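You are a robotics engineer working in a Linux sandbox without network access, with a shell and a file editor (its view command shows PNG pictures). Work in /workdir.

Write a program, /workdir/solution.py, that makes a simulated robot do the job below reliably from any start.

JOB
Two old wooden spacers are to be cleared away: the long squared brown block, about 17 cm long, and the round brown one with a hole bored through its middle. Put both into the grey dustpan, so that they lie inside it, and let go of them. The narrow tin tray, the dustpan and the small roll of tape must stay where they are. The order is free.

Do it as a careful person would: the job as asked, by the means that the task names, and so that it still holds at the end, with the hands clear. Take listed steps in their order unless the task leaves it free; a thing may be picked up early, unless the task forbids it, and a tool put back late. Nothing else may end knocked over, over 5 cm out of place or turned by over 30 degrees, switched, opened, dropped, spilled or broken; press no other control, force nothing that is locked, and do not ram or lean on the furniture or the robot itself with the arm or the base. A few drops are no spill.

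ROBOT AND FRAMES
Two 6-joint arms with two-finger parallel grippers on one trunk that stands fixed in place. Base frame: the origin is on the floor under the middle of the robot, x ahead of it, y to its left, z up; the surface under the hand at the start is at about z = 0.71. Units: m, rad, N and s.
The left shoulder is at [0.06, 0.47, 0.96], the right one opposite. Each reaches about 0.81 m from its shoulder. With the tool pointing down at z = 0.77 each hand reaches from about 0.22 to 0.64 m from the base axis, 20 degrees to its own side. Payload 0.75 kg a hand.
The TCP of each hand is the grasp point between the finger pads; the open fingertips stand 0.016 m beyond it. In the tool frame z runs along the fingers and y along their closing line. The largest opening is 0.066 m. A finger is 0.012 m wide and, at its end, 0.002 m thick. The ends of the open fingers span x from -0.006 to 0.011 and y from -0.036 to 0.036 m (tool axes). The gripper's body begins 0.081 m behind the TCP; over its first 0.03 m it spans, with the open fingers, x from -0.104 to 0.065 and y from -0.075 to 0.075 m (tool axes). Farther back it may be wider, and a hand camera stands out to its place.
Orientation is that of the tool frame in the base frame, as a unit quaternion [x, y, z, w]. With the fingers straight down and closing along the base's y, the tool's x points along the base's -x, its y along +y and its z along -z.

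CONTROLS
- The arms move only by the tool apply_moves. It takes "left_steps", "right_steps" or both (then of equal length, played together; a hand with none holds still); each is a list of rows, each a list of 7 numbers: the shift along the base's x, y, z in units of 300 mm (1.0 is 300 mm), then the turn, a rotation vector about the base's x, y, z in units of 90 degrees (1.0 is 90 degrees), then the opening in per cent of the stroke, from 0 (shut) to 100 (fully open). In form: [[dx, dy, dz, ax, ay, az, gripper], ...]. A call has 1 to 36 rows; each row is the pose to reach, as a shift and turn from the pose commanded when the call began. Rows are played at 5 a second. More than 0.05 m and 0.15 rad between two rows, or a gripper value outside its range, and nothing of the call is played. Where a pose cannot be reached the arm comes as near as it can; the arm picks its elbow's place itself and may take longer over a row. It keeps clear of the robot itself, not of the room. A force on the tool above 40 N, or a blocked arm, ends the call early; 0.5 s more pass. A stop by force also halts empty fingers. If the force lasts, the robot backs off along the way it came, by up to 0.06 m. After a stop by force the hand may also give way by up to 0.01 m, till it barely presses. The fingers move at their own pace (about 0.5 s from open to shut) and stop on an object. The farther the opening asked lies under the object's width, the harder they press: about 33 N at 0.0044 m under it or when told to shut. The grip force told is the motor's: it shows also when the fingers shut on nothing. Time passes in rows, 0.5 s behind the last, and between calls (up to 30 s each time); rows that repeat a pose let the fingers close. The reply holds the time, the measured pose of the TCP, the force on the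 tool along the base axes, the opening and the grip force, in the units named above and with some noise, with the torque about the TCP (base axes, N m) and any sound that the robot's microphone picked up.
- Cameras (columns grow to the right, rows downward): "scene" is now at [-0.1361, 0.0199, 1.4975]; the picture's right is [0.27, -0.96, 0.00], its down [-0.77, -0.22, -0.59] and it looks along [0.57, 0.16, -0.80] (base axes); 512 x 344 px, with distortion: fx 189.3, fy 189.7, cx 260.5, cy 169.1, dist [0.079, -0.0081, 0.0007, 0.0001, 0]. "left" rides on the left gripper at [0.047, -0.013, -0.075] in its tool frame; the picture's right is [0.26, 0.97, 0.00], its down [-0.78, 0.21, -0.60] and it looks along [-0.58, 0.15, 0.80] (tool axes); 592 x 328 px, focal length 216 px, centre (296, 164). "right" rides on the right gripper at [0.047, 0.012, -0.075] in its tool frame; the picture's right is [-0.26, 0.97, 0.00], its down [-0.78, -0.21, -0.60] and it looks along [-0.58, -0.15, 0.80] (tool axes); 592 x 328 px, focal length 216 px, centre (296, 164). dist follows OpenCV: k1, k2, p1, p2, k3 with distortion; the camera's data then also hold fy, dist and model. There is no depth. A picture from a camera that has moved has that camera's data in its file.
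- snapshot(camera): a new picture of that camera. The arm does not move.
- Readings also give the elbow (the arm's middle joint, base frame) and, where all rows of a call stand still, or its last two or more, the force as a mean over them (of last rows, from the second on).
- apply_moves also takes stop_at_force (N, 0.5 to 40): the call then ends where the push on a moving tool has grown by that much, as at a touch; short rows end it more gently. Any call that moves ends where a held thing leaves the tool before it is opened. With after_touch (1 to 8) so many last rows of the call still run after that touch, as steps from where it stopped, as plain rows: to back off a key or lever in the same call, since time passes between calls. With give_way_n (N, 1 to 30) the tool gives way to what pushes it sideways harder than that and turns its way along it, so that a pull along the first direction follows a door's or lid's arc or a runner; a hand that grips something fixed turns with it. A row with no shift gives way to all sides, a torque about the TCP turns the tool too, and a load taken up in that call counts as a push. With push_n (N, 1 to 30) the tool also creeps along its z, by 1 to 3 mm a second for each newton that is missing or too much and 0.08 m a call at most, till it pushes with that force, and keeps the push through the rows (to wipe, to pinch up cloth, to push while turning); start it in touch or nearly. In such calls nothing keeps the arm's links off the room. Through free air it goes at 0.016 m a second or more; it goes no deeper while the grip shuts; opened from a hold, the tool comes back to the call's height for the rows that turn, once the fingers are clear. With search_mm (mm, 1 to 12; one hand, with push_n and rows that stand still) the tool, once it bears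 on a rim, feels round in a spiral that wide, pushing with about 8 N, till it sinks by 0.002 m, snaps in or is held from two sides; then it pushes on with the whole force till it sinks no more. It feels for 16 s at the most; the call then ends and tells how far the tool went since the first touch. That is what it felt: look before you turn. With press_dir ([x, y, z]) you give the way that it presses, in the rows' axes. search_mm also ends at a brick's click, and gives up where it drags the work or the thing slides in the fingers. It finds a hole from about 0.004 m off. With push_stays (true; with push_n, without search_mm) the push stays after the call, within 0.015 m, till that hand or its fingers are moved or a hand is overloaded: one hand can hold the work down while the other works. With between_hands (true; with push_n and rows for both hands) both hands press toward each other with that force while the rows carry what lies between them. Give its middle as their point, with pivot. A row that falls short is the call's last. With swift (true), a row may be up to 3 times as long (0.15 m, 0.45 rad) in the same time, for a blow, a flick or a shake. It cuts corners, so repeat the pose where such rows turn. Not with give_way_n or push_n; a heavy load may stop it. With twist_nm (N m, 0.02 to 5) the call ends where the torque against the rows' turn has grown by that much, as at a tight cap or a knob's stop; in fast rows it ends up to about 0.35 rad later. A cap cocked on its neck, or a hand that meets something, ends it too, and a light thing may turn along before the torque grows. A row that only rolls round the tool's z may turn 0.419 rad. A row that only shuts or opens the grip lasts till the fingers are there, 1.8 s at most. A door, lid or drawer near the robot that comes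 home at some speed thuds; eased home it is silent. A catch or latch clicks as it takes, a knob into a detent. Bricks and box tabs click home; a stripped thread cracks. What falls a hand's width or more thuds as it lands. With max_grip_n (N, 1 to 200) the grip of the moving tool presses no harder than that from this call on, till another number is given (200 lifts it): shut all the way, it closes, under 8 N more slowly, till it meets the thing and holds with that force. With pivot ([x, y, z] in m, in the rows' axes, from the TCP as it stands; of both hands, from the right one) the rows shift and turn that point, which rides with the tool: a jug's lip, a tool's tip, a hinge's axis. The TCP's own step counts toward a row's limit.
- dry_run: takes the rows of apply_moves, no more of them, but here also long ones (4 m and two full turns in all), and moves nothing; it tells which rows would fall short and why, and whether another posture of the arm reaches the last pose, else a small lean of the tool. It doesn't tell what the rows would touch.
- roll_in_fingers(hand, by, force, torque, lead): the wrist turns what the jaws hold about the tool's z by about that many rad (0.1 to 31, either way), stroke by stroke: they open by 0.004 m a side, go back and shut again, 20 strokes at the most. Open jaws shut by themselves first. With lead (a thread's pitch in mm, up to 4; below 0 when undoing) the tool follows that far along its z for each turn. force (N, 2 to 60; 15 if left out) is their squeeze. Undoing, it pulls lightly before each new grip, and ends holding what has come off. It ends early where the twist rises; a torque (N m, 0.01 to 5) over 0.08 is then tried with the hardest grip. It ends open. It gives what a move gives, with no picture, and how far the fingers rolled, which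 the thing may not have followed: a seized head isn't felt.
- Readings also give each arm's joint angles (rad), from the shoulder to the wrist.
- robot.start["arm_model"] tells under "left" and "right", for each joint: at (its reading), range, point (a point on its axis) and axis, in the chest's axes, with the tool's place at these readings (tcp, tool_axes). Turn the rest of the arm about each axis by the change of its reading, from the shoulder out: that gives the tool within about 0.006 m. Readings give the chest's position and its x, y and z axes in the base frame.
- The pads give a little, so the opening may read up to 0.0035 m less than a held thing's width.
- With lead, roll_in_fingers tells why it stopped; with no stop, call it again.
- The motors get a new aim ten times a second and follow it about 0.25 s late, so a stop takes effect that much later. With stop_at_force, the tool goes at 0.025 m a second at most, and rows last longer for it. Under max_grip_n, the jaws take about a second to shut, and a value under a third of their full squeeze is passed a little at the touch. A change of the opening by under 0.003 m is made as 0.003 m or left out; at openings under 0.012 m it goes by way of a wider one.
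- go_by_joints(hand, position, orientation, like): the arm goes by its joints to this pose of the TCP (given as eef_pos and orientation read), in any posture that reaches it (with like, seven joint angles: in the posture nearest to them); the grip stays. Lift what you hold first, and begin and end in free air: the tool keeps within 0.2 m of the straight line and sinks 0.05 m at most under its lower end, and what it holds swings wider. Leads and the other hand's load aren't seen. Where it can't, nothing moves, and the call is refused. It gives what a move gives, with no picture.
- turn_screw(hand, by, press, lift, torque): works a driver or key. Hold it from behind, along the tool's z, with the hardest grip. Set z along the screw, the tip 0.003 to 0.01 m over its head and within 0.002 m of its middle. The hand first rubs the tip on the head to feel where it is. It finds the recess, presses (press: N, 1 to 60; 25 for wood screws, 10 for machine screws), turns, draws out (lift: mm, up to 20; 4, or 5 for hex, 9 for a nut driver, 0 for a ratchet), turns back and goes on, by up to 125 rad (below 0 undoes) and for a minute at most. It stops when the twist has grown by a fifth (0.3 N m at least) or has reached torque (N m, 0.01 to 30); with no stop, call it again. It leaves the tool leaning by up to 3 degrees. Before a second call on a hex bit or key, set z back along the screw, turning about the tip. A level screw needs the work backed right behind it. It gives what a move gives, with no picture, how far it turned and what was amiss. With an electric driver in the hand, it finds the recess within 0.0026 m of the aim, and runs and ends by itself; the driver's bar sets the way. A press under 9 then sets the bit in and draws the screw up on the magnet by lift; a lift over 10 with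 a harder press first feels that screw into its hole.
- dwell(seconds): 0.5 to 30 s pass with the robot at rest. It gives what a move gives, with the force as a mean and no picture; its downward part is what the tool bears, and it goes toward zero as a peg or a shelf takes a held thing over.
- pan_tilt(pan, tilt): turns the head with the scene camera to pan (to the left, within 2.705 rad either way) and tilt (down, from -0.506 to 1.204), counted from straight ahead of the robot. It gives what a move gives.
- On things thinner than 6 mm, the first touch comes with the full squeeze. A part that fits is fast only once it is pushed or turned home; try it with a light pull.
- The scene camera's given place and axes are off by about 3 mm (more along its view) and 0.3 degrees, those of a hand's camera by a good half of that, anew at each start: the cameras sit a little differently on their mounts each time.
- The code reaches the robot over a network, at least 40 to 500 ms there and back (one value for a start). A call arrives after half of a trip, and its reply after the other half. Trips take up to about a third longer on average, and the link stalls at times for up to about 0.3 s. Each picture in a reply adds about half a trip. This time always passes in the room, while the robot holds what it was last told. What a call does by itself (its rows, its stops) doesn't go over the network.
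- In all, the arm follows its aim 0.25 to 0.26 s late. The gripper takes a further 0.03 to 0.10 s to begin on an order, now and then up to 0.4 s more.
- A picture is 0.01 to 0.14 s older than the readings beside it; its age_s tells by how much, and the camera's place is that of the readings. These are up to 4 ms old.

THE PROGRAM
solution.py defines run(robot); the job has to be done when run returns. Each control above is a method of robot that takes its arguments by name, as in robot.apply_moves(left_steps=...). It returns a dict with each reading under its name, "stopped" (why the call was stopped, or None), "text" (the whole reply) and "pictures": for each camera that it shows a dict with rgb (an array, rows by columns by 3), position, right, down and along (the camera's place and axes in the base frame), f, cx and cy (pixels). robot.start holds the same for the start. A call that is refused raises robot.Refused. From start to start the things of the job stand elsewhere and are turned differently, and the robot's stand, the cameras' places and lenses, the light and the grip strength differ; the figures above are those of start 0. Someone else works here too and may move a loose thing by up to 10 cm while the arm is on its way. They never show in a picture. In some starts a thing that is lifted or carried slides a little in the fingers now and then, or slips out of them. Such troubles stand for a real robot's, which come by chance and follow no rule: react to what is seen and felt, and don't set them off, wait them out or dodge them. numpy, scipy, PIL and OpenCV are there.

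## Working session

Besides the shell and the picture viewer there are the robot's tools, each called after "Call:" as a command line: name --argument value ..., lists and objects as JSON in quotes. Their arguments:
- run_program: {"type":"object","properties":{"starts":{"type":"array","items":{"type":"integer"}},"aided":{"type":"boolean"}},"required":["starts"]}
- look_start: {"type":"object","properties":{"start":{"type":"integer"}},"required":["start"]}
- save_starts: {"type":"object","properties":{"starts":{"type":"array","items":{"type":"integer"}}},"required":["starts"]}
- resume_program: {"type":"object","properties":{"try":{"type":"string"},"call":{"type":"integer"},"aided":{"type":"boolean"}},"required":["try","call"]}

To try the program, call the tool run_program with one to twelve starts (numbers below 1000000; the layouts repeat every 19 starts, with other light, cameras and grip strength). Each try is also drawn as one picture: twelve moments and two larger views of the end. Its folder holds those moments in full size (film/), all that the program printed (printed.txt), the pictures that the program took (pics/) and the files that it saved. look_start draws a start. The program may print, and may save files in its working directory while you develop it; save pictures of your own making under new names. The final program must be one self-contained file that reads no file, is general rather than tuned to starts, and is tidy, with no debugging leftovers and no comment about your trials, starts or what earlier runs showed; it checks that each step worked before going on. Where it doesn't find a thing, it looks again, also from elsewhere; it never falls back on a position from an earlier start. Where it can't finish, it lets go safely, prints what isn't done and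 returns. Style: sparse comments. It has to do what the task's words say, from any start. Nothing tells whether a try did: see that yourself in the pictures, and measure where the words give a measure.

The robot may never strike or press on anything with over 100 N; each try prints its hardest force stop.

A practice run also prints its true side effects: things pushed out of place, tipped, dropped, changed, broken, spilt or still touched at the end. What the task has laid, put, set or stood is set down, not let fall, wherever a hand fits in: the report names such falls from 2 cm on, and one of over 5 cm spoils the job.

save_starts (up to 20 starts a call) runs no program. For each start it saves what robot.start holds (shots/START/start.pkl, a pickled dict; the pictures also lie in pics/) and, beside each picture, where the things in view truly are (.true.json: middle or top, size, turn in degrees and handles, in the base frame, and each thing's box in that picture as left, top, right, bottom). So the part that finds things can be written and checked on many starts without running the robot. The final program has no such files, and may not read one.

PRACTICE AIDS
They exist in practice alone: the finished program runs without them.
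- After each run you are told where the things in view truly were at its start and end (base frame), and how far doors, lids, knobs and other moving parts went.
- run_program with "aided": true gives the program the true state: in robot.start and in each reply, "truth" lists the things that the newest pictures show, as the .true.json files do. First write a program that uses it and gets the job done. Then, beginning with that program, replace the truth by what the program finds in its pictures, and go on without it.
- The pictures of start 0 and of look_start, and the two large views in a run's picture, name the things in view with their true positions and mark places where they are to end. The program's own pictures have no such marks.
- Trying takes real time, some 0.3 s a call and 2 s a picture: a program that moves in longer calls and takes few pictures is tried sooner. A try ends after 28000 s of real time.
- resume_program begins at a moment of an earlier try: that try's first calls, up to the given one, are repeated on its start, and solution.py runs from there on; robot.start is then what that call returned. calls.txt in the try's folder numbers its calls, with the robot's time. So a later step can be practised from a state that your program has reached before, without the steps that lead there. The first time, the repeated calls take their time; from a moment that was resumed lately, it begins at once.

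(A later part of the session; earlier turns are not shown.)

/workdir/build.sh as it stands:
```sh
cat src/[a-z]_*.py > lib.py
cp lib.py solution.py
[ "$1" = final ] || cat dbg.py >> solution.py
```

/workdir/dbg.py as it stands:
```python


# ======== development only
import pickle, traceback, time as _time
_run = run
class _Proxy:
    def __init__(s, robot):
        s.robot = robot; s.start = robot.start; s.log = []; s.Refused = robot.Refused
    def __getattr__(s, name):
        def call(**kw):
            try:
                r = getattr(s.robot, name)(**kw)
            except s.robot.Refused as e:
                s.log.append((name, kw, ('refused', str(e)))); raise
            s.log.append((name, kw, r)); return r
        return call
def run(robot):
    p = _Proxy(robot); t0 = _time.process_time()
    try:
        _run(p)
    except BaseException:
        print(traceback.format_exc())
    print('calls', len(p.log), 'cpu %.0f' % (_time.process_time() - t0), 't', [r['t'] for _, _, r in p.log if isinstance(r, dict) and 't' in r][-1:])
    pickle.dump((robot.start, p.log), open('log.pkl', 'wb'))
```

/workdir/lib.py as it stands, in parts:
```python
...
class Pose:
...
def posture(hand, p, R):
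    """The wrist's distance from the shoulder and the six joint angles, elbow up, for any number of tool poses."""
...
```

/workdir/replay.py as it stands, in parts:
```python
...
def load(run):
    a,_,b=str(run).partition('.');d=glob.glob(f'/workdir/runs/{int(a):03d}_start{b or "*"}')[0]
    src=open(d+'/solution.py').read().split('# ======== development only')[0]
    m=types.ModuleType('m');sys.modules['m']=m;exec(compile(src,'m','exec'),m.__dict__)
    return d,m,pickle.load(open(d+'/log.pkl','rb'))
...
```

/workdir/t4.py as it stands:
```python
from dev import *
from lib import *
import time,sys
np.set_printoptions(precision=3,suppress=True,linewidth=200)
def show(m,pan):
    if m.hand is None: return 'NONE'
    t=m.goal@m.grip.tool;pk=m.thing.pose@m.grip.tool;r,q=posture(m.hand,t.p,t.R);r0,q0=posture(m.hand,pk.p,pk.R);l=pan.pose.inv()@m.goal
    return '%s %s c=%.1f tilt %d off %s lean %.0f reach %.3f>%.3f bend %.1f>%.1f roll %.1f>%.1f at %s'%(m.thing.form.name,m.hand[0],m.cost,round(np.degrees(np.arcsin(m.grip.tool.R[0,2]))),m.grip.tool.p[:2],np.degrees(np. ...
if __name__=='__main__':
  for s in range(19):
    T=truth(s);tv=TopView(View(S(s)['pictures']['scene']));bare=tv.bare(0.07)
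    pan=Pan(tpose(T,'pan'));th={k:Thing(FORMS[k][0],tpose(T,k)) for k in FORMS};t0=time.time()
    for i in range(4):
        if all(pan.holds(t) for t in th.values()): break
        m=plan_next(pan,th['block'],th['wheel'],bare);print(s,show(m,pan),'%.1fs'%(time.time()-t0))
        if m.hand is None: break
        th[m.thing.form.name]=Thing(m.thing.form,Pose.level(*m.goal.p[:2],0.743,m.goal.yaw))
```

```bash
cd /workdir && sh build.sh && python3 replay.py 10.3 -v 2>&1 | cut -c1-200 | head -110; python3 t4.py | cut -c1-170
```

```text
#1 l park/travel at 252,520,1007 cmd -93,431,-2 got -91,431,5 lag 2,0,7 F 11,2,3 op 66.1 r 0.317 | 113,-224,-267 y15 t0 
#2 r park/travel at 253,-520,1007 cmd -174,-282,-9 got -172,-282,-2 lag 3,0,7 F 12,-1,4 op 66.1 r 0.317 | 197,128,-268 y-90 t0 
   #4 scene block 454,-399,737 0 q0.99 w0.035
   #4 scene wheel 364,289,742 0 q1.00 w0.043
   #4 scene pan 479,-110 89 q0.96 s1.00
   PLAN block r c=3.4 tilt 0 off [0. 0.] lean 0 reach 0.400>0.542 bend 0.7>1.1 roll 0.2>-0.7 at [0.058 0.074]
#5 r grasp/travel at 449,-401,879 cmd 204,121,-125 got 196,119,-127 lag -5,-1,4 F -15,-4,2 op 52.1 r 0.412 | 1,9,-140 y-90 t0 
#6 r grasp/travel at 454,-400,849 cmd 0,0,-35 got 5,1,-30 lag 0,0,9 F 4,0,6 op 52.1 r 0.406 | -4,8,-110 y-90 t0 
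   #7 sight block q 1.00 seen 0.74 3,10,-2 rot 0,0,-1 rel 3,10,-113
   #7 sight block q 0.96 seen 0.80 18,3,5 rot 0,-1,-1 rel 17,3,-114
#8 r grasp/nudge at 454,-391,808 cmd 2,10,-40 got 0,9,-41 lag -1,-1,8 F 1,-1,5 op 52.1 r 0.403 | -4,-1,-69 y-90 t0 
#9 r grasp/nudge at 456,-390,787 cmd 2,1,-21 got 3,0,-21 lag 0,-1,8 F 5,1,5 op 52.1 r 0.404 | -7,-2,-48 y-90 t0 
   #10 sight block q 1.00 seen 0.74 0,0,0 rot 0,-1,0 rel -1,1,-51
#11 r advance/nudge at 455,-389,773 cmd -2,1,-13 got -1,1,-13 lag 1,0,8 F 5,1,5 op 52.1 r 0.399 | -5,-3,-34 y-90 t0 
#12 r advance/nudge at 454,-390,760 cmd -1,-1,-12 got -1,-1,-13 lag 0,0,7 F 6,1,6 op 52.1 r 0.398 | -4,-3,-21 y-90 t0 
#13 r advance/nudge at 454,-390,747 cmd 0,0,-12 got 0,-1,-13 lag 0,-1,6 F 3,0,6 op 52.1 r 0.398 | -4,-2,-8 y-90 t0 
#14 r grasp/set_jaws at 453,-390,747 cmd 0,0,0 got -1,0,0 lag -1,-1,6 F -5,-2,3 op 34.6 r 0.398 | -3,-2,-8 y-90 t0 
#15 r rise/nudge at 444,-392,819 cmd 0,0,90 got -10,-2,72 lag -10,-3,-12 F -4,0,-12 op 34.6 r 0.402 | -4,-2,-8 y-90 t2 
#16 r rise/nudge at 453,-390,836 cmd 10,2,18 got 10,3,18 lag -10,-2,-13 F -2,0,-10 op 34.6 r 0.405 | -3,-1,-9 y-90 t1 
   #17 sight block q 1.00 seen 0.37 1,1,1 rot 0,-2,0 rel 2,1,-11
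#19 r place/travel at 403,-47,842 cmd -57,345,-5 got -50,343,6 lag -3,-4,-2 F -15,-20,-2 op 34.6 r 0.545 | 3,-10,-10 y1 t2 
   #20 sight block q 0.87 seen 0.38 1,0,0 rot 0,0,0 rel 0,2,-11
   #21 scene pan 478,-110 89 q1.00 s0.38
#22 r place/nudge at 405,-42,816 cmd 3,5,-27 got 2,4,-27 lag -3,-5,-1 F -17,-23,-2 op 34.6 r 0.558 | 3,-10,-8 y2 t3 
#23 r advance/nudge at 408,-40,807 cmd 1,1,-11 got 3,2,-8 lag -1,-4,1 F -4,-6,2 op 34.6 r 0.558 | 3,-11,-9 y2 t2 
#24 r advance/nudge at 407,-39,796 cmd -2,-1,-13 got -2,1,-12 lag 0,-1,3 F 5,5,3 op 34.6 r 0.558 | 3,-11,-8 y1 t2 
#25 r advance/nudge at 405,-41,783 cmd -1,-2,-12 got -2,-2,-13 lag -1,-1,3 F 5,6,4 op 34.6 r 0.555 | 3,-11,-9 y2 t2 
#26 r advance/nudge at 401,-55,764 cmd 1,-13,-8 got -4,-14,-19 lag -6,-2,-9 F 10,14,-3 op 34.6 r 0.547 | 2,-12,-9 y2 t4 
#27 r advance/nudge at 403,-56,761 cmd 5,2,3 got 3,-1,-3 lag -8,-5,-15 F 12,16,-6 op 34.6 r 0.544 | 3,-11,-9 y2 t3 
#28 r lower/nudge at 405,-55,760 cmd 0,0,-5 got 2,1,0 lag -7,-4,-10 F 9,11,-3 op 34.6 r 0.545 | 3,-11,-8 y2 t3 
#29 r lower/nudge at 407,-55,760 cmd 0,0,-5 got 2,1,0 lag -5,-3,-5 F 4,6,-1 op 34.6 r 0.545 | 2,-10,-9 y2 t2 
#30 r lower/nudge at 406,-56,760 cmd 0,0,8 got -1,-2,0 lag -6,-5,-13 F 0,0,-5 op 34.6 r 0.545 | 2,-11,-9 y2 t3 
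#31 r let_go/set_jaws at 406,-57,761 cmd 0,0,0 got 0,-1,1 lag -6,-6,-13 F -3,-4,-4 op 52.4 r 0.545 | 2,-11,-21 y2 t1 
#32 r rise/nudge at 406,-58,801 cmd 0,2,50 got 0,-1,40 lag -6,-9,-22 F -3,-4,-9 op 52.4 r 0.550 | 2,-10,-61 y2 t1 
#33 r rise/nudge at 407,-56,810 cmd 0,3,10 got 1,2,9 lag -5,-9,-23 F -2,-3,-8 op 52.4 r 0.550 | 1,-12,-70 y2 t1 
#34 r rise/nudge at 410,-53,861 cmd 0,0,50 got 2,3,51 lag -3,-6,-22 F -3,-4,-8 op 52.4 r 0.561 | -2,-15,-121 y2 t1 
#36 r park/travel at 248,-519,1001 cmd -162,-473,117 got -161,-467,140 lag -2,1,1 F 2,1,-8 op 52.4 r 0.312 | 159,451,-261 y2 t1 
   #38 scene block 411,-74,737 90 q0.97 w0.035
   #38 scene wheel 364,289,742 0 q1.00 w0.043
   #38 scene pan 479,-116 91 q0.95 s0.81
   PLAN wheel l c=5.0 tilt 24 off [0.005 0.04 ] lean 8 reach 0.387>0.572 bend 0.8>0.7 roll 2.1>-0.8 at [ 0.066 -0.03 ]
#40 l grasp/travel at 414,320,883 cmd 167,-201,-123 got 162,-200,-124 lag -3,1,6 F -13,3,0 op 66.1 r 0.407 | -49,-24,-143 y15 t0 
#41 l grasp/travel at 412,305,855 cmd -5,-13,-32 got -2,-15,-27 lag 0,0,11 F 3,1,6 op 66.1 r 0.401 | -47,-9,-115 y15 t0 
   #42 sight wheel q 1.00 seen 0.59 0,14,-5 rot 3,-1,0 rel -48,-2,-119
#43 l grasp/nudge at 408,302,812 cmd -5,-3,-42 got -4,-3,-43 lag 1,1,10 F 4,0,6 op 66.1 r 0.388 | -43,-7,-72 y15 t0 
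#44 l grasp/nudge at 404,295,793 cmd -4,-9,-19 got -4,-8,-19 lag 0,2,10 F 4,-1,5 op 66.1 r 0.384 | -39,1,-53 y15 t0 
   #45 sight wheel q 0.97 seen 0.50 0,0,1 rot 0,0,0 rel -41,3,-55
#46 l advance/nudge at 402,288,782 cmd -2,-6,-11 got -1,-7,-11 lag 1,1,10 F 5,0,4 op 66.1 r 0.383 | -37,8,-42 y15 t0 
#47 l advance/nudge at 399,285,770 cmd -2,-4,-12 got -4,-3,-13 lag -1,1,9 F 1,-1,6 op 66.1 r 0.382 | -34,11,-29 y15 t0 
#48 l advance/nudge at 397,280,758 cmd 0,-5,-10 got -2,-4,-11 lag -3,2,9 F -4,2,6 op 66.1 r 0.382 | -32,16,-18 y15 t0 
#49 l grasp/set_jaws at 397,280,758 cmd 0,0,0 got 0,0,0 lag -3,2,8 F -8,3,7 op 47.1 r 0.382 | -31,16,-18 y15 t0 
#50 l rise/nudge at 391,282,829 cmd 0,0,90 got -6,2,71 lag -9,4,-11 F -2,0,-16 op 44.5 r 0.387 | -34,15,-20 y16 t7 
#51 l rise/nudge at 397,279,847 cmd 6,-2,19 got 6,-3,18 lag -8,4,-12 F -2,1,-15 op 44.5 r 0.390 | -33,15,-21 y16 t8 
   #52 sight wheel q 0.92 seen 0.20 -1,1,2 rot -3,1,0 rel -37,19,-18
#54 l place/travel at 522,2,846 cmd 120,-280,-4 got 125,-277,-1 lag -3,6,-10 F -22,26,-4 op 44.5 r 0.577 | -12,-30,-24 y107 t7 
   #55 sight wheel q 1.00 seen 0.24 3,-1,-4 rot 1,-4,0 rel -16,-39,-19
   #56 scene pan 479,-116 91 q0.94 s0.52
#57 l place/nudge at 516,-2,833 cmd -6,-3,-13 got -6,-4,-13 lag -4,5,-9 F -24,27,-3 op 44.5 r 0.582 | -7,-33,-22 y119 t5 
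#58 l advance/nudge at 516,-4,827 cmd 1,1,-11 got 0,-2,-7 lag -4,2,-5 F 5,-6,3 op 44.5 r 0.581 | -6,-33,-22 y119 t6 
#59 l advance/nudge at 516,0,812 cmd 1,3,-15 got 1,4,-14 lag -4,2,-4 F 4,-5,3 op 44.5 r 0.577 | -5,-33,-21 y119 t6 
#60 l advance/nudge at 514,2,797 cmd 0,0,-12 got -2,2,-15 lag -6,5,-7 F -11,11,1 op 44.5 r 0.577 | -6,-33,-21 y119 t5 
#61 l advance/nudge at 516,2,788 cmd 2,-3,-6 got 2,0,-9 lag -7,8,-10 F -21,23,0 op 44.5 r 0.578 | -6,-33,-22 y119 t5 
#62 l advance/nudge at 518,-2,787 cmd 1,-2,-4 got 2,-4,-1 lag -5,6,-7 F -5,5,2 op 44.5 r 0.578 | -5,-33,-21 y119 t6 
#63 l lower/nudge at 518,-3,785 cmd 0,0,-5 got 0,-1,-3 lag -5,6,-5 F -4,4,2 op 44.5 r 0.578 | -5,-33,-22 y119 t6 
#64 l lower/nudge at 518,-3,779 cmd 0,0,-5 got 0,0,-6 lag -5,6,-6 F -8,10,1 op 44.5 r 0.578 | -5,-33,-22 y119 t6 
#65 l lower/nudge at 518,-2,774 cmd 0,0,-5 got 0,1,-5 lag -6,7,-6 F -15,18,3 op 44.5 r 0.578 | -6,-33,-22 y119 t6 
#66 l lower/nudge at 519,-4,773 cmd 0,0,-5 got 1,-2,-1 lag -4,4,-1 F 3,-3,5 op 44.5 r 0.578 | -5,-33,-21 y119 t6 
#67 l lower/nudge at 520,-5,772 cmd 0,0,-5 got 0,-1,-1 lag -4,3,3 F -2,1,6 op 44.5 r 0.578 | -6,-33,-21 y119 t7 
#68 l lower/nudge at 520,-5,772 cmd 0,0,7 got 0,0,0 lag -4,3,-4 F -12,13,1 op 44.5 r 0.579 | -5,-33,-21 y119 t6 
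#69 l let_go/set_jaws at 519,-5,773 cmd 0,0,0 got 0,1,1 lag -4,4,-3 F -17,21,3 op 66.1 r 0.579 | -6,-40,-29 y119 t0 
#70 l rise/nudge at 500,8,797 cmd -19,10,45 got -20,13,24 lag -4,7,-24 F 20,-22,-7 op 66.1 r 0.562 | -3,-45,-53 y111 t0 
#71 l rise/nudge at 499,5,819 cmd 0,-3,21 got 0,-3,22 lag -5,6,-23 F 20,-23,-5 op 66.1 r 0.560 | -2,-42,-75 y111 t0 
#72 l rise/nudge at 499,4,863 cmd 0,0,50 got 0,0,44 lag -5,6,-29 F -2,3,-9 op 66.1 r 0.566 | -2,-41,-119 y111 t0 
#74 l park/travel at 251,519,1004 cmd -254,521,108 got -248,514,141 lag 1,-1,4 F 5,0,-3 op 66.1 r 0.315 | 156,-584,-264 y3 t1 
   #76 scene block 411,-71,737 91 q0.93 w0.035
   #76 scene wheel 501,-44,742 -3 q0.75 w0.043
   #76 scene pan 479,-111 93 q0.94 s0.62
Both lie in the dustpan.
0 block r c=3.7 tilt 10 off [-0.001  0.   ] lean 0 reach 0.392>0.548 bend 0.5>0.9 roll 0.6>0.5 at [0.058 0.074] 1.5s
0 wheel l c=3.4 tilt 0 off [0.   0.04] lean 0 reach 0.366>0.497 bend 0.6>1.0 roll 1.3>-1.0 at RELAY [0.31 0.  ] 2.0s
0 wheel r c=1.4 tilt 12 off [0.003 0.04 ] lean 4 reach 0.523>0.552 bend 0.9>0.9 roll 0.8>-0.9 at [ 0.066 -0.03 ] 2.3s
1 block r c=3.1 tilt 0 off [0. 0.] lean 0 reach 0.394>0.483 bend 0.7>0.9 roll 0.1>0.5 at [0.058 0.074] 1.1s
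1 wheel r c=2.0 tilt 18 off [0.004 0.04 ] lean 0 reach 0.564>0.471 bend 0.9>0.7 roll -0.7>-1.2 at [ 0.059 -0.03 ] 1.4s
2 block r c=3.1 tilt 0 off [0. 0.] lean 0 reach 0.405>0.528 bend 0.7>1.0 roll 0.3>1.3 at [0.058 0.074] 0.7s
2 wheel l c=1.7 tilt 12 off [ 0.003 -0.04 ] lean 4 reach 0.376>0.558 bend 0.7>1.0 roll -1.9>1.0 at [ 0.066 -0.03 ] 0.9s
3 block r c=3.5 tilt 0 off [0. 0.] lean 0 reach 0.398>0.547 bend 0.7>1.1 roll 0.2>-0.7 at [0.058 0.074] 1.1s
3 wheel l c=4.2 tilt 24 off [0.005 0.04 ] lean 4 reach 0.380>0.573 bend 0.7>0.8 roll 2.1>-0.7 at [ 0.066 -0.024] 1.4s
4 block r c=3.1 tilt 0 off [0. 0.] lean 0 reach 0.444>0.500 bend 0.8>0.9 roll 0.5>-1.0 at [ 0.058 -0.074] 1.2s
4 wheel l c=2.8 tilt 18 off [0.004 0.04 ] lean 4 reach 0.349>0.563 bend 0.6>0.8 roll 2.0>-0.4 at [0.052 0.024] 1.5s
5 block r c=4.4 tilt 10 off [-0.001  0.   ] lean 4 reach 0.402>0.546 bend 0.5>0.9 roll 0.6>0.8 at [ 0.058 -0.074] 0.9s
5 wheel l c=0.6 tilt -6 off [-0.001  0.04 ] lean 0 reach 0.298>0.543 bend 0.6>1.2 roll 0.5>-0.2 at [0.052 0.03 ] 1.0s
6 block r c=6.9 tilt 10 off [-0.021  0.   ] lean 8 reach 0.432>0.586 bend 0.6>1.1 roll 0.6>1.0 at [0.058 0.074] 0.7s
6 wheel l c=0.1 tilt 0 off [ 0.   -0.04] lean 0 reach 0.499>0.532 bend 1.0>1.1 roll 1.1>1.1 at [ 0.059 -0.03 ] 0.8s
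7 block r c=6.5 tilt -30 off [-0.008  0.   ] lean 4 reach 0.494>0.553 bend 1.4>0.6 roll 0.2>-2.2 at [ 0.058 -0.074] 1.6s
7 wheel l c=3.7 tilt 24 off [0.005 0.04 ] lean 4 reach 0.359>0.568 bend 0.7>0.7 roll 2.2>-0.3 at [0.052 0.03 ] 2.1s
8 block r c=5.8 tilt -20 off [0.001 0.   ] lean 4 reach 0.418>0.555 bend 1.0>0.7 roll 0.2>2.7 at [0.058 0.074] 0.8s
8 wheel l c=1.8 tilt 12 off [0.003 0.04 ] lean 4 reach 0.408>0.561 bend 0.7>0.9 roll 1.6>-0.7 at [ 0.059 -0.024] 1.0s
9 block r c=8.9 tilt -30 off [0.002 0.   ] lean 8 reach 0.516>0.576 bend 1.4>0.5 roll 0.2>2.8 at [ 0.058 -0.074] 1.2s
9 wheel l c=0.9 tilt 6 off [0.001 0.04 ] lean 4 reach 0.377>0.550 bend 0.7>1.0 roll 1.7>-1.0 at [0.059 0.03 ] 1.4s
10 block r c=4.1 tilt -10 off [0.001 0.   ] lean 4 reach 0.373>0.524 bend 0.8>0.8 roll 0.3>2.3 at [0.058 0.074] 1.2s
10 wheel l c=1.2 tilt -6 off [-0.001 -0.04 ] lean 4 reach 0.356>0.554 bend 0.7>1.1 roll -0.5>1.8 at [ 0.066 -0.03 ] 1.4s
11 block r c=3.6 tilt 0 off [0. 0.] lean 0 reach 0.390>0.549 bend 0.7>1.1 roll -0.0>-0.7 at [0.058 0.074] 2.3s
11 wheel l c=4.1 tilt 0 off [ 0.   -0.04] lean 0 reach 0.431>0.513 bend 0.8>1.0 roll 1.1>0.6 at RELAY [0.32 0.  ] 3.0s
11 wheel r c=2.1 tilt 18 off [0.004 0.04 ] lean 4 reach 0.524>0.556 bend 0.8>0.8 roll 1.0>0.4 at [ 0.052 -0.03 ] 3.8s
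12 block r c=3.4 tilt 0 off [0. 0.] lean 0 reach 0.338>0.428 bend 0.6>0.8 roll 0.3>1.2 at [0.058 0.074] 0.7s
12 wheel l c=0.1 tilt 0 off [ 0.   -0.04] lean 0 reach 0.478>0.532 bend 0.9>1.1 roll -1.1>1.2 at [ 0.059 -0.03 ] 0.8s
13 block r c=3.1 tilt 0 off [0. 0.] lean 0 reach 0.390>0.531 bend 0.7>1.0 roll -0.0>-0.3 at [ 0.058 -0.074] 1.2s
13 wheel l c=2.1 tilt 0 off [0.   0.04] lean 0 reach 0.456>0.497 bend 0.8>1.0 roll -0.3>-1.0 at RELAY [0.31 0.  ] 1.6s
13 wheel r c=0.1 tilt 0 off [ 0.   -0.04] lean 0 reach 0.506>0.533 bend 1.0>1.1 roll 0.7>1.1 at [0.059 0.03 ] 1.8s
14 block r c=3.3 tilt 10 off [-0.001  0.   ] lean 0 reach 0.455>0.546 bend 0.7>1.0 roll 0.6>-0.8 at [ 0.058 -0.074] 1.3s
14 wheel l c=7.1 tilt 0 off [ 0.   -0.04] lean 0 reach 0.453>0.454 bend 0.8>0.8 roll 1.2>-0.4 at RELAY [0.35 0.14] 1.6s
14 wheel r c=5.1 tilt 24 off [ 0.005 -0.04 ] lean 4 reach 0.590>0.543 bend 1.0>0.7 roll 0.7>0.9 at [0.059 0.03 ] 2.0s
15 block r c=5.9 tilt -20 off [0.001 0.   ] lean 4 reach 0.464>0.561 bend 1.2>0.8 roll 0.1>2.3 at [0.058 0.074] 1.1s
15 wheel l c=8.3 tilt 0 off [0.   0.04] lean 0 reach 0.384>0.497 bend 0.7>1.0 roll 1.2>-1.0 at RELAY [0.31 0.  ] 1.6s
15 wheel r c=6.3 tilt 24 off [ 0.005 -0.04 ] lean 8 reach 0.503>0.579 bend 0.7>0.7 roll -1.1>-0.0 at [ 0.045 -0.018] 2.4s
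16 block r c=10.4 tilt 30 off [-0.002  0.   ] lean 8 reach 0.382>0.564 bend 0.3>0.5 roll 1.6>-0.1 at [0.058 0.074] 0.9s
16 wheel l c=1.8 tilt 12 off [0.003 0.04 ] lean 4 reach 0.403>0.560 bend 0.7>0.9 roll 1.6>-0.6 at [ 0.059 -0.024] 1.0s
17 block r c=3.3 tilt 0 off [0. 0.] lean 0 reach 0.361>0.543 bend 0.6>1.1 roll 0.4>-1.3 at [0.058 0.074] 0.7s
17 wheel l c=0.6 tilt 0 off [0.   0.04] lean 4 reach 0.459>0.548 bend 0.8>1.1 roll 1.1>-1.5 at [ 0.059 -0.03 ] 0.9s
18 block r c=3.1 tilt 0 off [0. 0.] lean 0 reach 0.452>0.520 bend 0.8>1.0 roll 0.2>0.9 at [ 0.058 -0.074] 1.2s
18 wheel l c=4.5 tilt 24 off [0.005 0.04 ] lean 4 reach 0.378>0.579 bend 0.7>0.8 roll 2.0>-0.3 at [0.052 0.03 ] 1.5s
```

View /workdir/runs/010_start3/film.png

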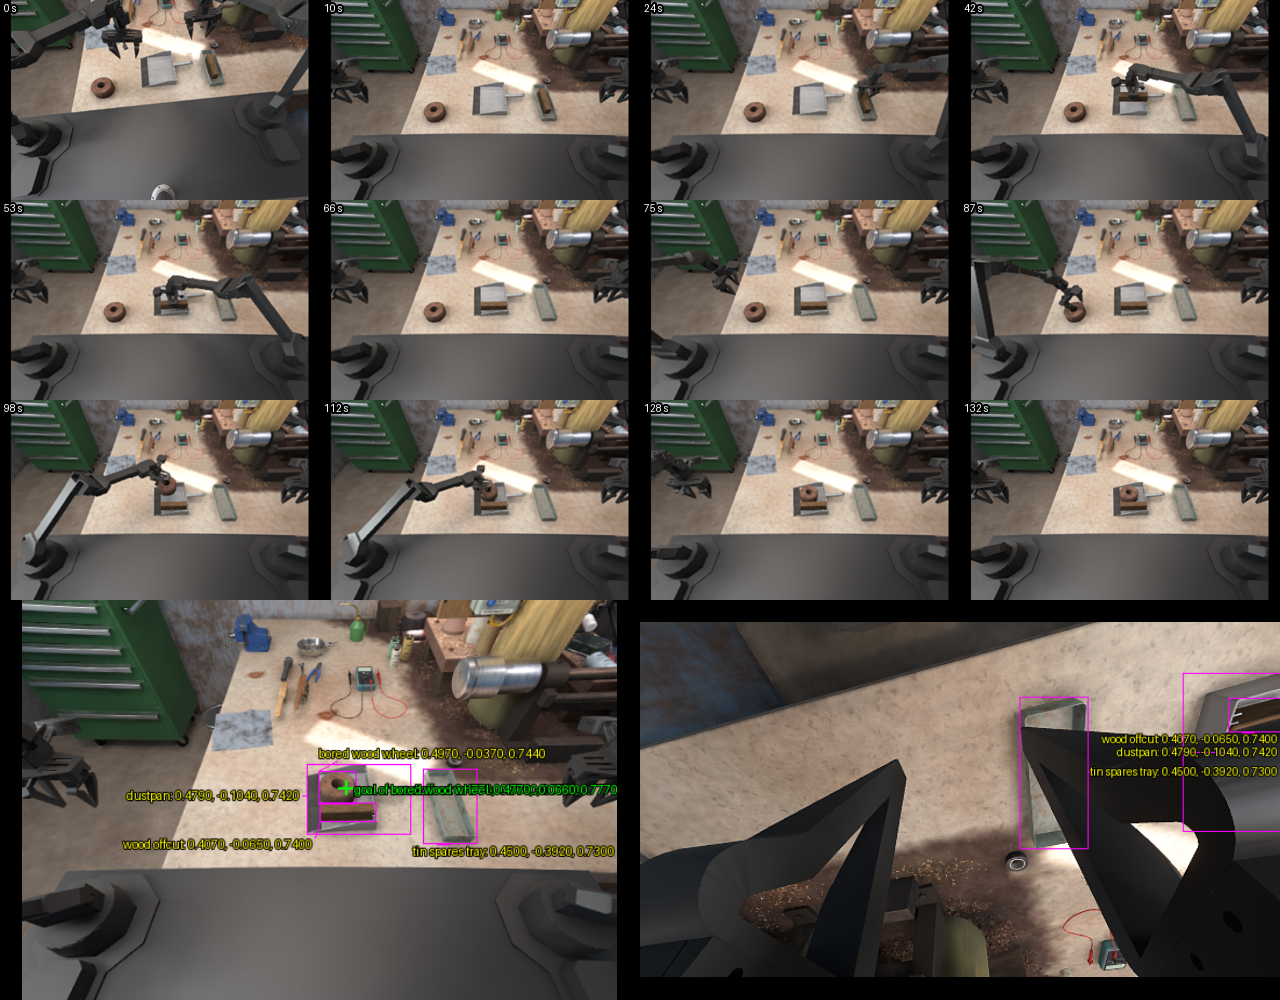

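```bash
cd /workdir && cat runs/011_start1/printed.txt | cut -c1-200 | head -40; tail -32 runs/011_start1/solution.py; python3 t7.py; cat > t8.py <<'E'
from replay import *
from lib import *
for s in range(10):
    d,m,(start,log)=load('10.%d'%s)
    for i,(n,k,r) in enumerate(log,1):
        if isinstance(r,dict) and r.get('stopped'):
            h='left' if 'left_steps' in k else 'right'
            p=Pose(np.array(r[h+'_eef_pos']),Rotation.from_quat(r[h+'_orientation']).as_matrix())
            print(s,i,r['stopped'][:75],r[h+'_opening'],'%.3f'%posture(h,p.p,p.R)[0],r[h+'_force'])
print([k for k in log[0][2]])
E
python3 t8.py
```

```text
start t 213.2 [ 415.3 -129.1  836.6] [13.9, 14.0, -10.4] None [0.442, -0.105, 0.816] 5 [0.781, 0.851] []
(10, [0, 0, 0], {'push_n': 4, 'press_dir': [0, 0, -1]}) t 215.9 [ 417.7 -127.1  827.4] [3.2, 4.0, 1.1] None [0.445, -0.102, 0.809] 3 [0.776, 0.841] []
t: 215.9
left_eef_pos: [0.2501, 0.5185, 1.0116]
left_orientation: [0.001, 1.0, -0.012, 0.002]
left_force: [1.2, 0.2, -0.3]
left_mean force: [0.06, 0.13, 0.01]
left_torque: [0.02, 0.01, 0.04]
left_opening: 0.066
left_grasp_force: 0.0
left_joint angles: [-0.274, -0.532, 0.0, 2.229, 0.024, 1.449, -0.279]
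left_elbow: [-0.0369, 0.4431, 1.2492]
right_eef_pos: [0.4177, -0.1271, 0.8274]
right_orientation: [0.448, 0.892, -0.055, 0.029]
right_force: [3.2, 4.0, 1.1]
right_mean force: [9.03, 9.6, -3.97]
right_torque: [-0.36, 0.47, -0.04]
right_opening: 0.0418
right_grasp_force: 32.1
right_joint angles: [0.799, 0.705, 0.0, 1.293, -0.093, 1.234, 1.766]
right_elbow: [0.227, -0.2981, 1.1501]
right joints allow a turn about the tool's z of: [1.222, -4.712]
chest position: [0.0002, -0.0001, 0.9601]
chest axes: [[1.0, 0.0, -0.0001], [0.0, 1.0, 0.0], [0.0001, 0.0, 1.0]]
head pan, tilt: [0.0, 0.902]
stops so
(10, [0, 0, 0], {'push_n': 4, 'press_dir': [0, 0, -1]}) t 218.6 [ 418.  -127.   800.1] [2.3, 2.0, 1.1] None [0.446, -0.102, 0.781] 2 [0.749, 0.814] []
(30, [0, 0, 0], {'push_n': 4, 'press_dir': [0, 0, -1]}) t 225.3 [ 419.9 -126.2  763.1] [-3.2, -1.8, 6.2] None [0.448, -0.101, 0.745] 1 [0.713, 0.776] []
(10, [0, 0, 0], {'push_n': 4, 'press_dir': [0, 0, -1]}) t 228.0 [ 420.  -126.2  762.9] [-2.1, -2.3, 7.2] None [0.448, -0.101, 0.745] 1 [0.713, 0.776] []
t: 228.0
left_eef_pos: [0.2501, 0.5185, 1.0116]
left_orientation: [0.001, 1.0, -0.012, 0.002]
left_force: [-0.3, 0.6, -0.5]
left_mean force: [0.17, 0.06, -0.14]
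left_torque: [-0.03, -0.03, 0.05]
left_opening: 0.066
left_grasp_force: 0.1
left_joint angles: [-0.274, -0.532, 0.0, 2.229, 0.024, 1.449, -
(3, [0, 0, 0], {}) t 229.3 [ 420.  -126.3  762.8] [-2.6, -2.8, 6.4] None [0.448, -0.101, 0.745] 1 [0.713, 0.776] []
(2, [0, 0, 0.03333333333333333], {}) t 230.4 [ 418.9 -127.1  762.7] [0.2, -0.6, -1.6] None [0.447, -0.102, 0.745] 1 [0.713, 0.776] []
                if move.hand is None:
                    return print("nothing more is within reach")
                self.carry_out(move)
            except Trouble as trouble:
                print(trouble)


def run(robot):
    job = Job(robot)
    job.work()
    undone = job.left_to_do()
    print(f"Not done: not seen in the dustpan: {', '.join(undone)}." if undone else "Both lie in the dustpan.")
def run(robot):
    np.set_printoptions(precision=1,suppress=True,linewidth=200)
    h='right';arm=Arm(robot,h);arm.jaws=0
    def show(tag,r):
        T=[t for t in r.get('truth',[]) if 'wood' in t['name']];p=np.array(r[h+'_eef_pos'])
        t=min(T,key=lambda t:np.linalg.norm(t['centre']-p))
        print(tag,'t',r['t'],p*1000,r[h+'_force'],r['stopped'],t['centre'],t['tilt'],t['foot_top_z'],[k for k in r if 'push' in k or 'note' in k]);return r
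    def mv(rows,**k): return show(str((len(rows),rows[-1][:3],k)),robot.apply_moves(right_steps=rows,**k))
    show('start',robot.start)
    Z=[0,0,0,0,0,0,0]
    r=mv([Z]*10,push_n=4,press_dir=[0,0,-1]);print(r['text'][:900])
    mv([Z]*10,push_n=4,press_dir=[0,0,-1])
    mv([Z]*30,push_n=4,press_dir=[0,0,-1])
    r=mv([Z]*10,push_n=4,press_dir=[0,0,-1]);print(r['text'][:300])
    mv([Z]*3)
    for k in range(3): mv([[0,0,0.01/.3,0,0,0,0]]*2)
    mv([Z]*15,push_n=2,press_dir=[0,0,-1])
    mv([Z]*15,push_n=8,press_dir=[0,0,-1])
    mv([Z]*3)
    mv([Z[:6]+[100]]*4)
0 l 32 k 161 res 1.04 empty down/up   2.1  -4.1 load   0.8  -5.4 elbow band 0.051 wrist 0.070
0 r 10 k 40 res 0.24 empty down/up   2.2   -   load   -     -   elbow band 0.036 wrist 0.022
1 r 39 k 157 res 0.99 empty down/up   2.2  -4.3 load   1.7  -4.7 elbow band 0.024 wrist 0.022
2 l 64 k 114 res 1.69 empty down/up   2.3  -4.4 load   0.8  -7.5 elbow band 0.083 wrist 0.074
2 r 10 k 115 res 0.44 empty down/up   2.5   -   load   -     -   elbow band 0.028 wrist 0.023
3 l 32 k 126 res 1.00 empty down/up   2.0  -3.7 load   0.5  -5.8 elbow band 0.088 wrist 0.087
3 r 28 k 112 res 0.93 empty down/up   2.0  -4.1 load   1.4  -4.2 elbow band 0.035 wrist 0.026
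4 l 44 k 154 res 0.88 empty down/up   2.3  -3.3 load   0.9  -5.7 elbow band 0.058 wrist 0.075
4 r 35 k 126 res 1.48 empty down/up   2.3  -3.7 load   1.6  -5.2 elbow band 0.041 wrist 0.047
5 l 30 k 137 res 0.67 empty down/up   1.9  -4.4 load   0.3  -4.4 elbow band 0.051 wrist 0.045
5 r 27 k 152 res 0.52 empty down/up   2.3  -3.6 load   1.6  -5.0 elbow band 0.068 wrist 0.051
6 l 32 k 150 res 1.15 empty down/up   2.6  -4.6 load   0.6  -6.9 elbow band 0.025 wrist 0.020
6 r 34 k 125 res 0.89 empty down/up   2.3  -3.9 load   1.2  -4.9 elbow band 0.098 wrist 0.058
7 l 12 k 145 res 0.77 empty down/up   2.0  -3.1 load   -     -   elbow band 0.019 wrist 0.031
7 r 40 k 91 res 1.78 empty down/up   1.7  -3.4 load   1.7  -5.1 elbow band 0.070 wrist 0.076
8 l 23 k 145 res 1.07 empty down/up   2.1  -3.3 load  -0.3  -5.7 elbow band 0.028 wrist 0.030
8 r 28 k 97 res 1.60 empty down/up   2.2  -3.9 load   1.9  -4.9 elbow band 0.054 wrist 0.050
9 l 32 k 132 res 0.92 empty down/up   1.9  -4.3 load   0.7  -5.3 elbow band 0.063 wrist 0.072
9 r 12 k 150 res 0.84 empty down/up   2.3  -4.3 load   -     -   elbow band 0.041 wrist 0.028
0 16 stopped in row 9 (right hand): the held thing left the tool; the commanded  0.0 0.404 [-3.0, -0.9, -0.6]
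0 35 stopped in row 7 (right hand): the held thing left the tool; the commanded  0.0 0.397 [-1.1, -0.5, -0.6]
0 93 stopped in row 9 (right hand): the held thing left the tool; the commanded  0.0 0.398 [-2.5, -1.2, -0.8]
1 53 stopped in row 5 (right hand): the force on the tool passed its limit at 40 0.0436 0.578 [-7.6, -18.3, -2.2]
1 56 stopped in row 2 (right hand): the force on the tool passed its limit at 40 0.0436 0.582 [-1.6, -5.2, -2.1]
1 76 stopped in row 9 (right hand): the held thing left the tool; the commanded  0.0 0.578 [-8.8, -19.2, -0.6]
1 96 stopped in row 9 (right hand): the force on the tool passed its limit at 40 0.042 0.576 [-5.1, -11.3, -1.9]
1 98 stopped in row 4 (right hand): the force on the tool passed its limit at 40 0.042 0.584 [-2.2, -5.9, -1.9]
2 17 stopped in row 9 (right hand): the held thing left the tool; the commanded  0.0 0.416 [-1.2, 0.3, 0.9]
8 70 stopped in row 5 (left hand): the force on the tool passed its limit at 40  0.0417 0.559 [-18.3, 16.3, -4.3]
9 18 stopped in row 9 (right hand): the held thing left the tool; the commanded  0.0 0.510 [-4.8, -0.4, 0.5]
['stopped', 'text', 't', 'left_eef_pos', 'left_orientation', 'left_force', 'left_torque', 'left_opening', 'left_grasp_force', 'left_joint angles', 'left_elbow', 'right_eef_pos', 'right_orientation', 'right_force', 'right_torque', 'right_opening', 'right_grasp_force', 'right_joint angles', 'right_elbow', "left joints allow a turn about the tool's z of", 'chest position', 'chest axes', 'head pan, tilt', 'truth', 'pictures']
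```

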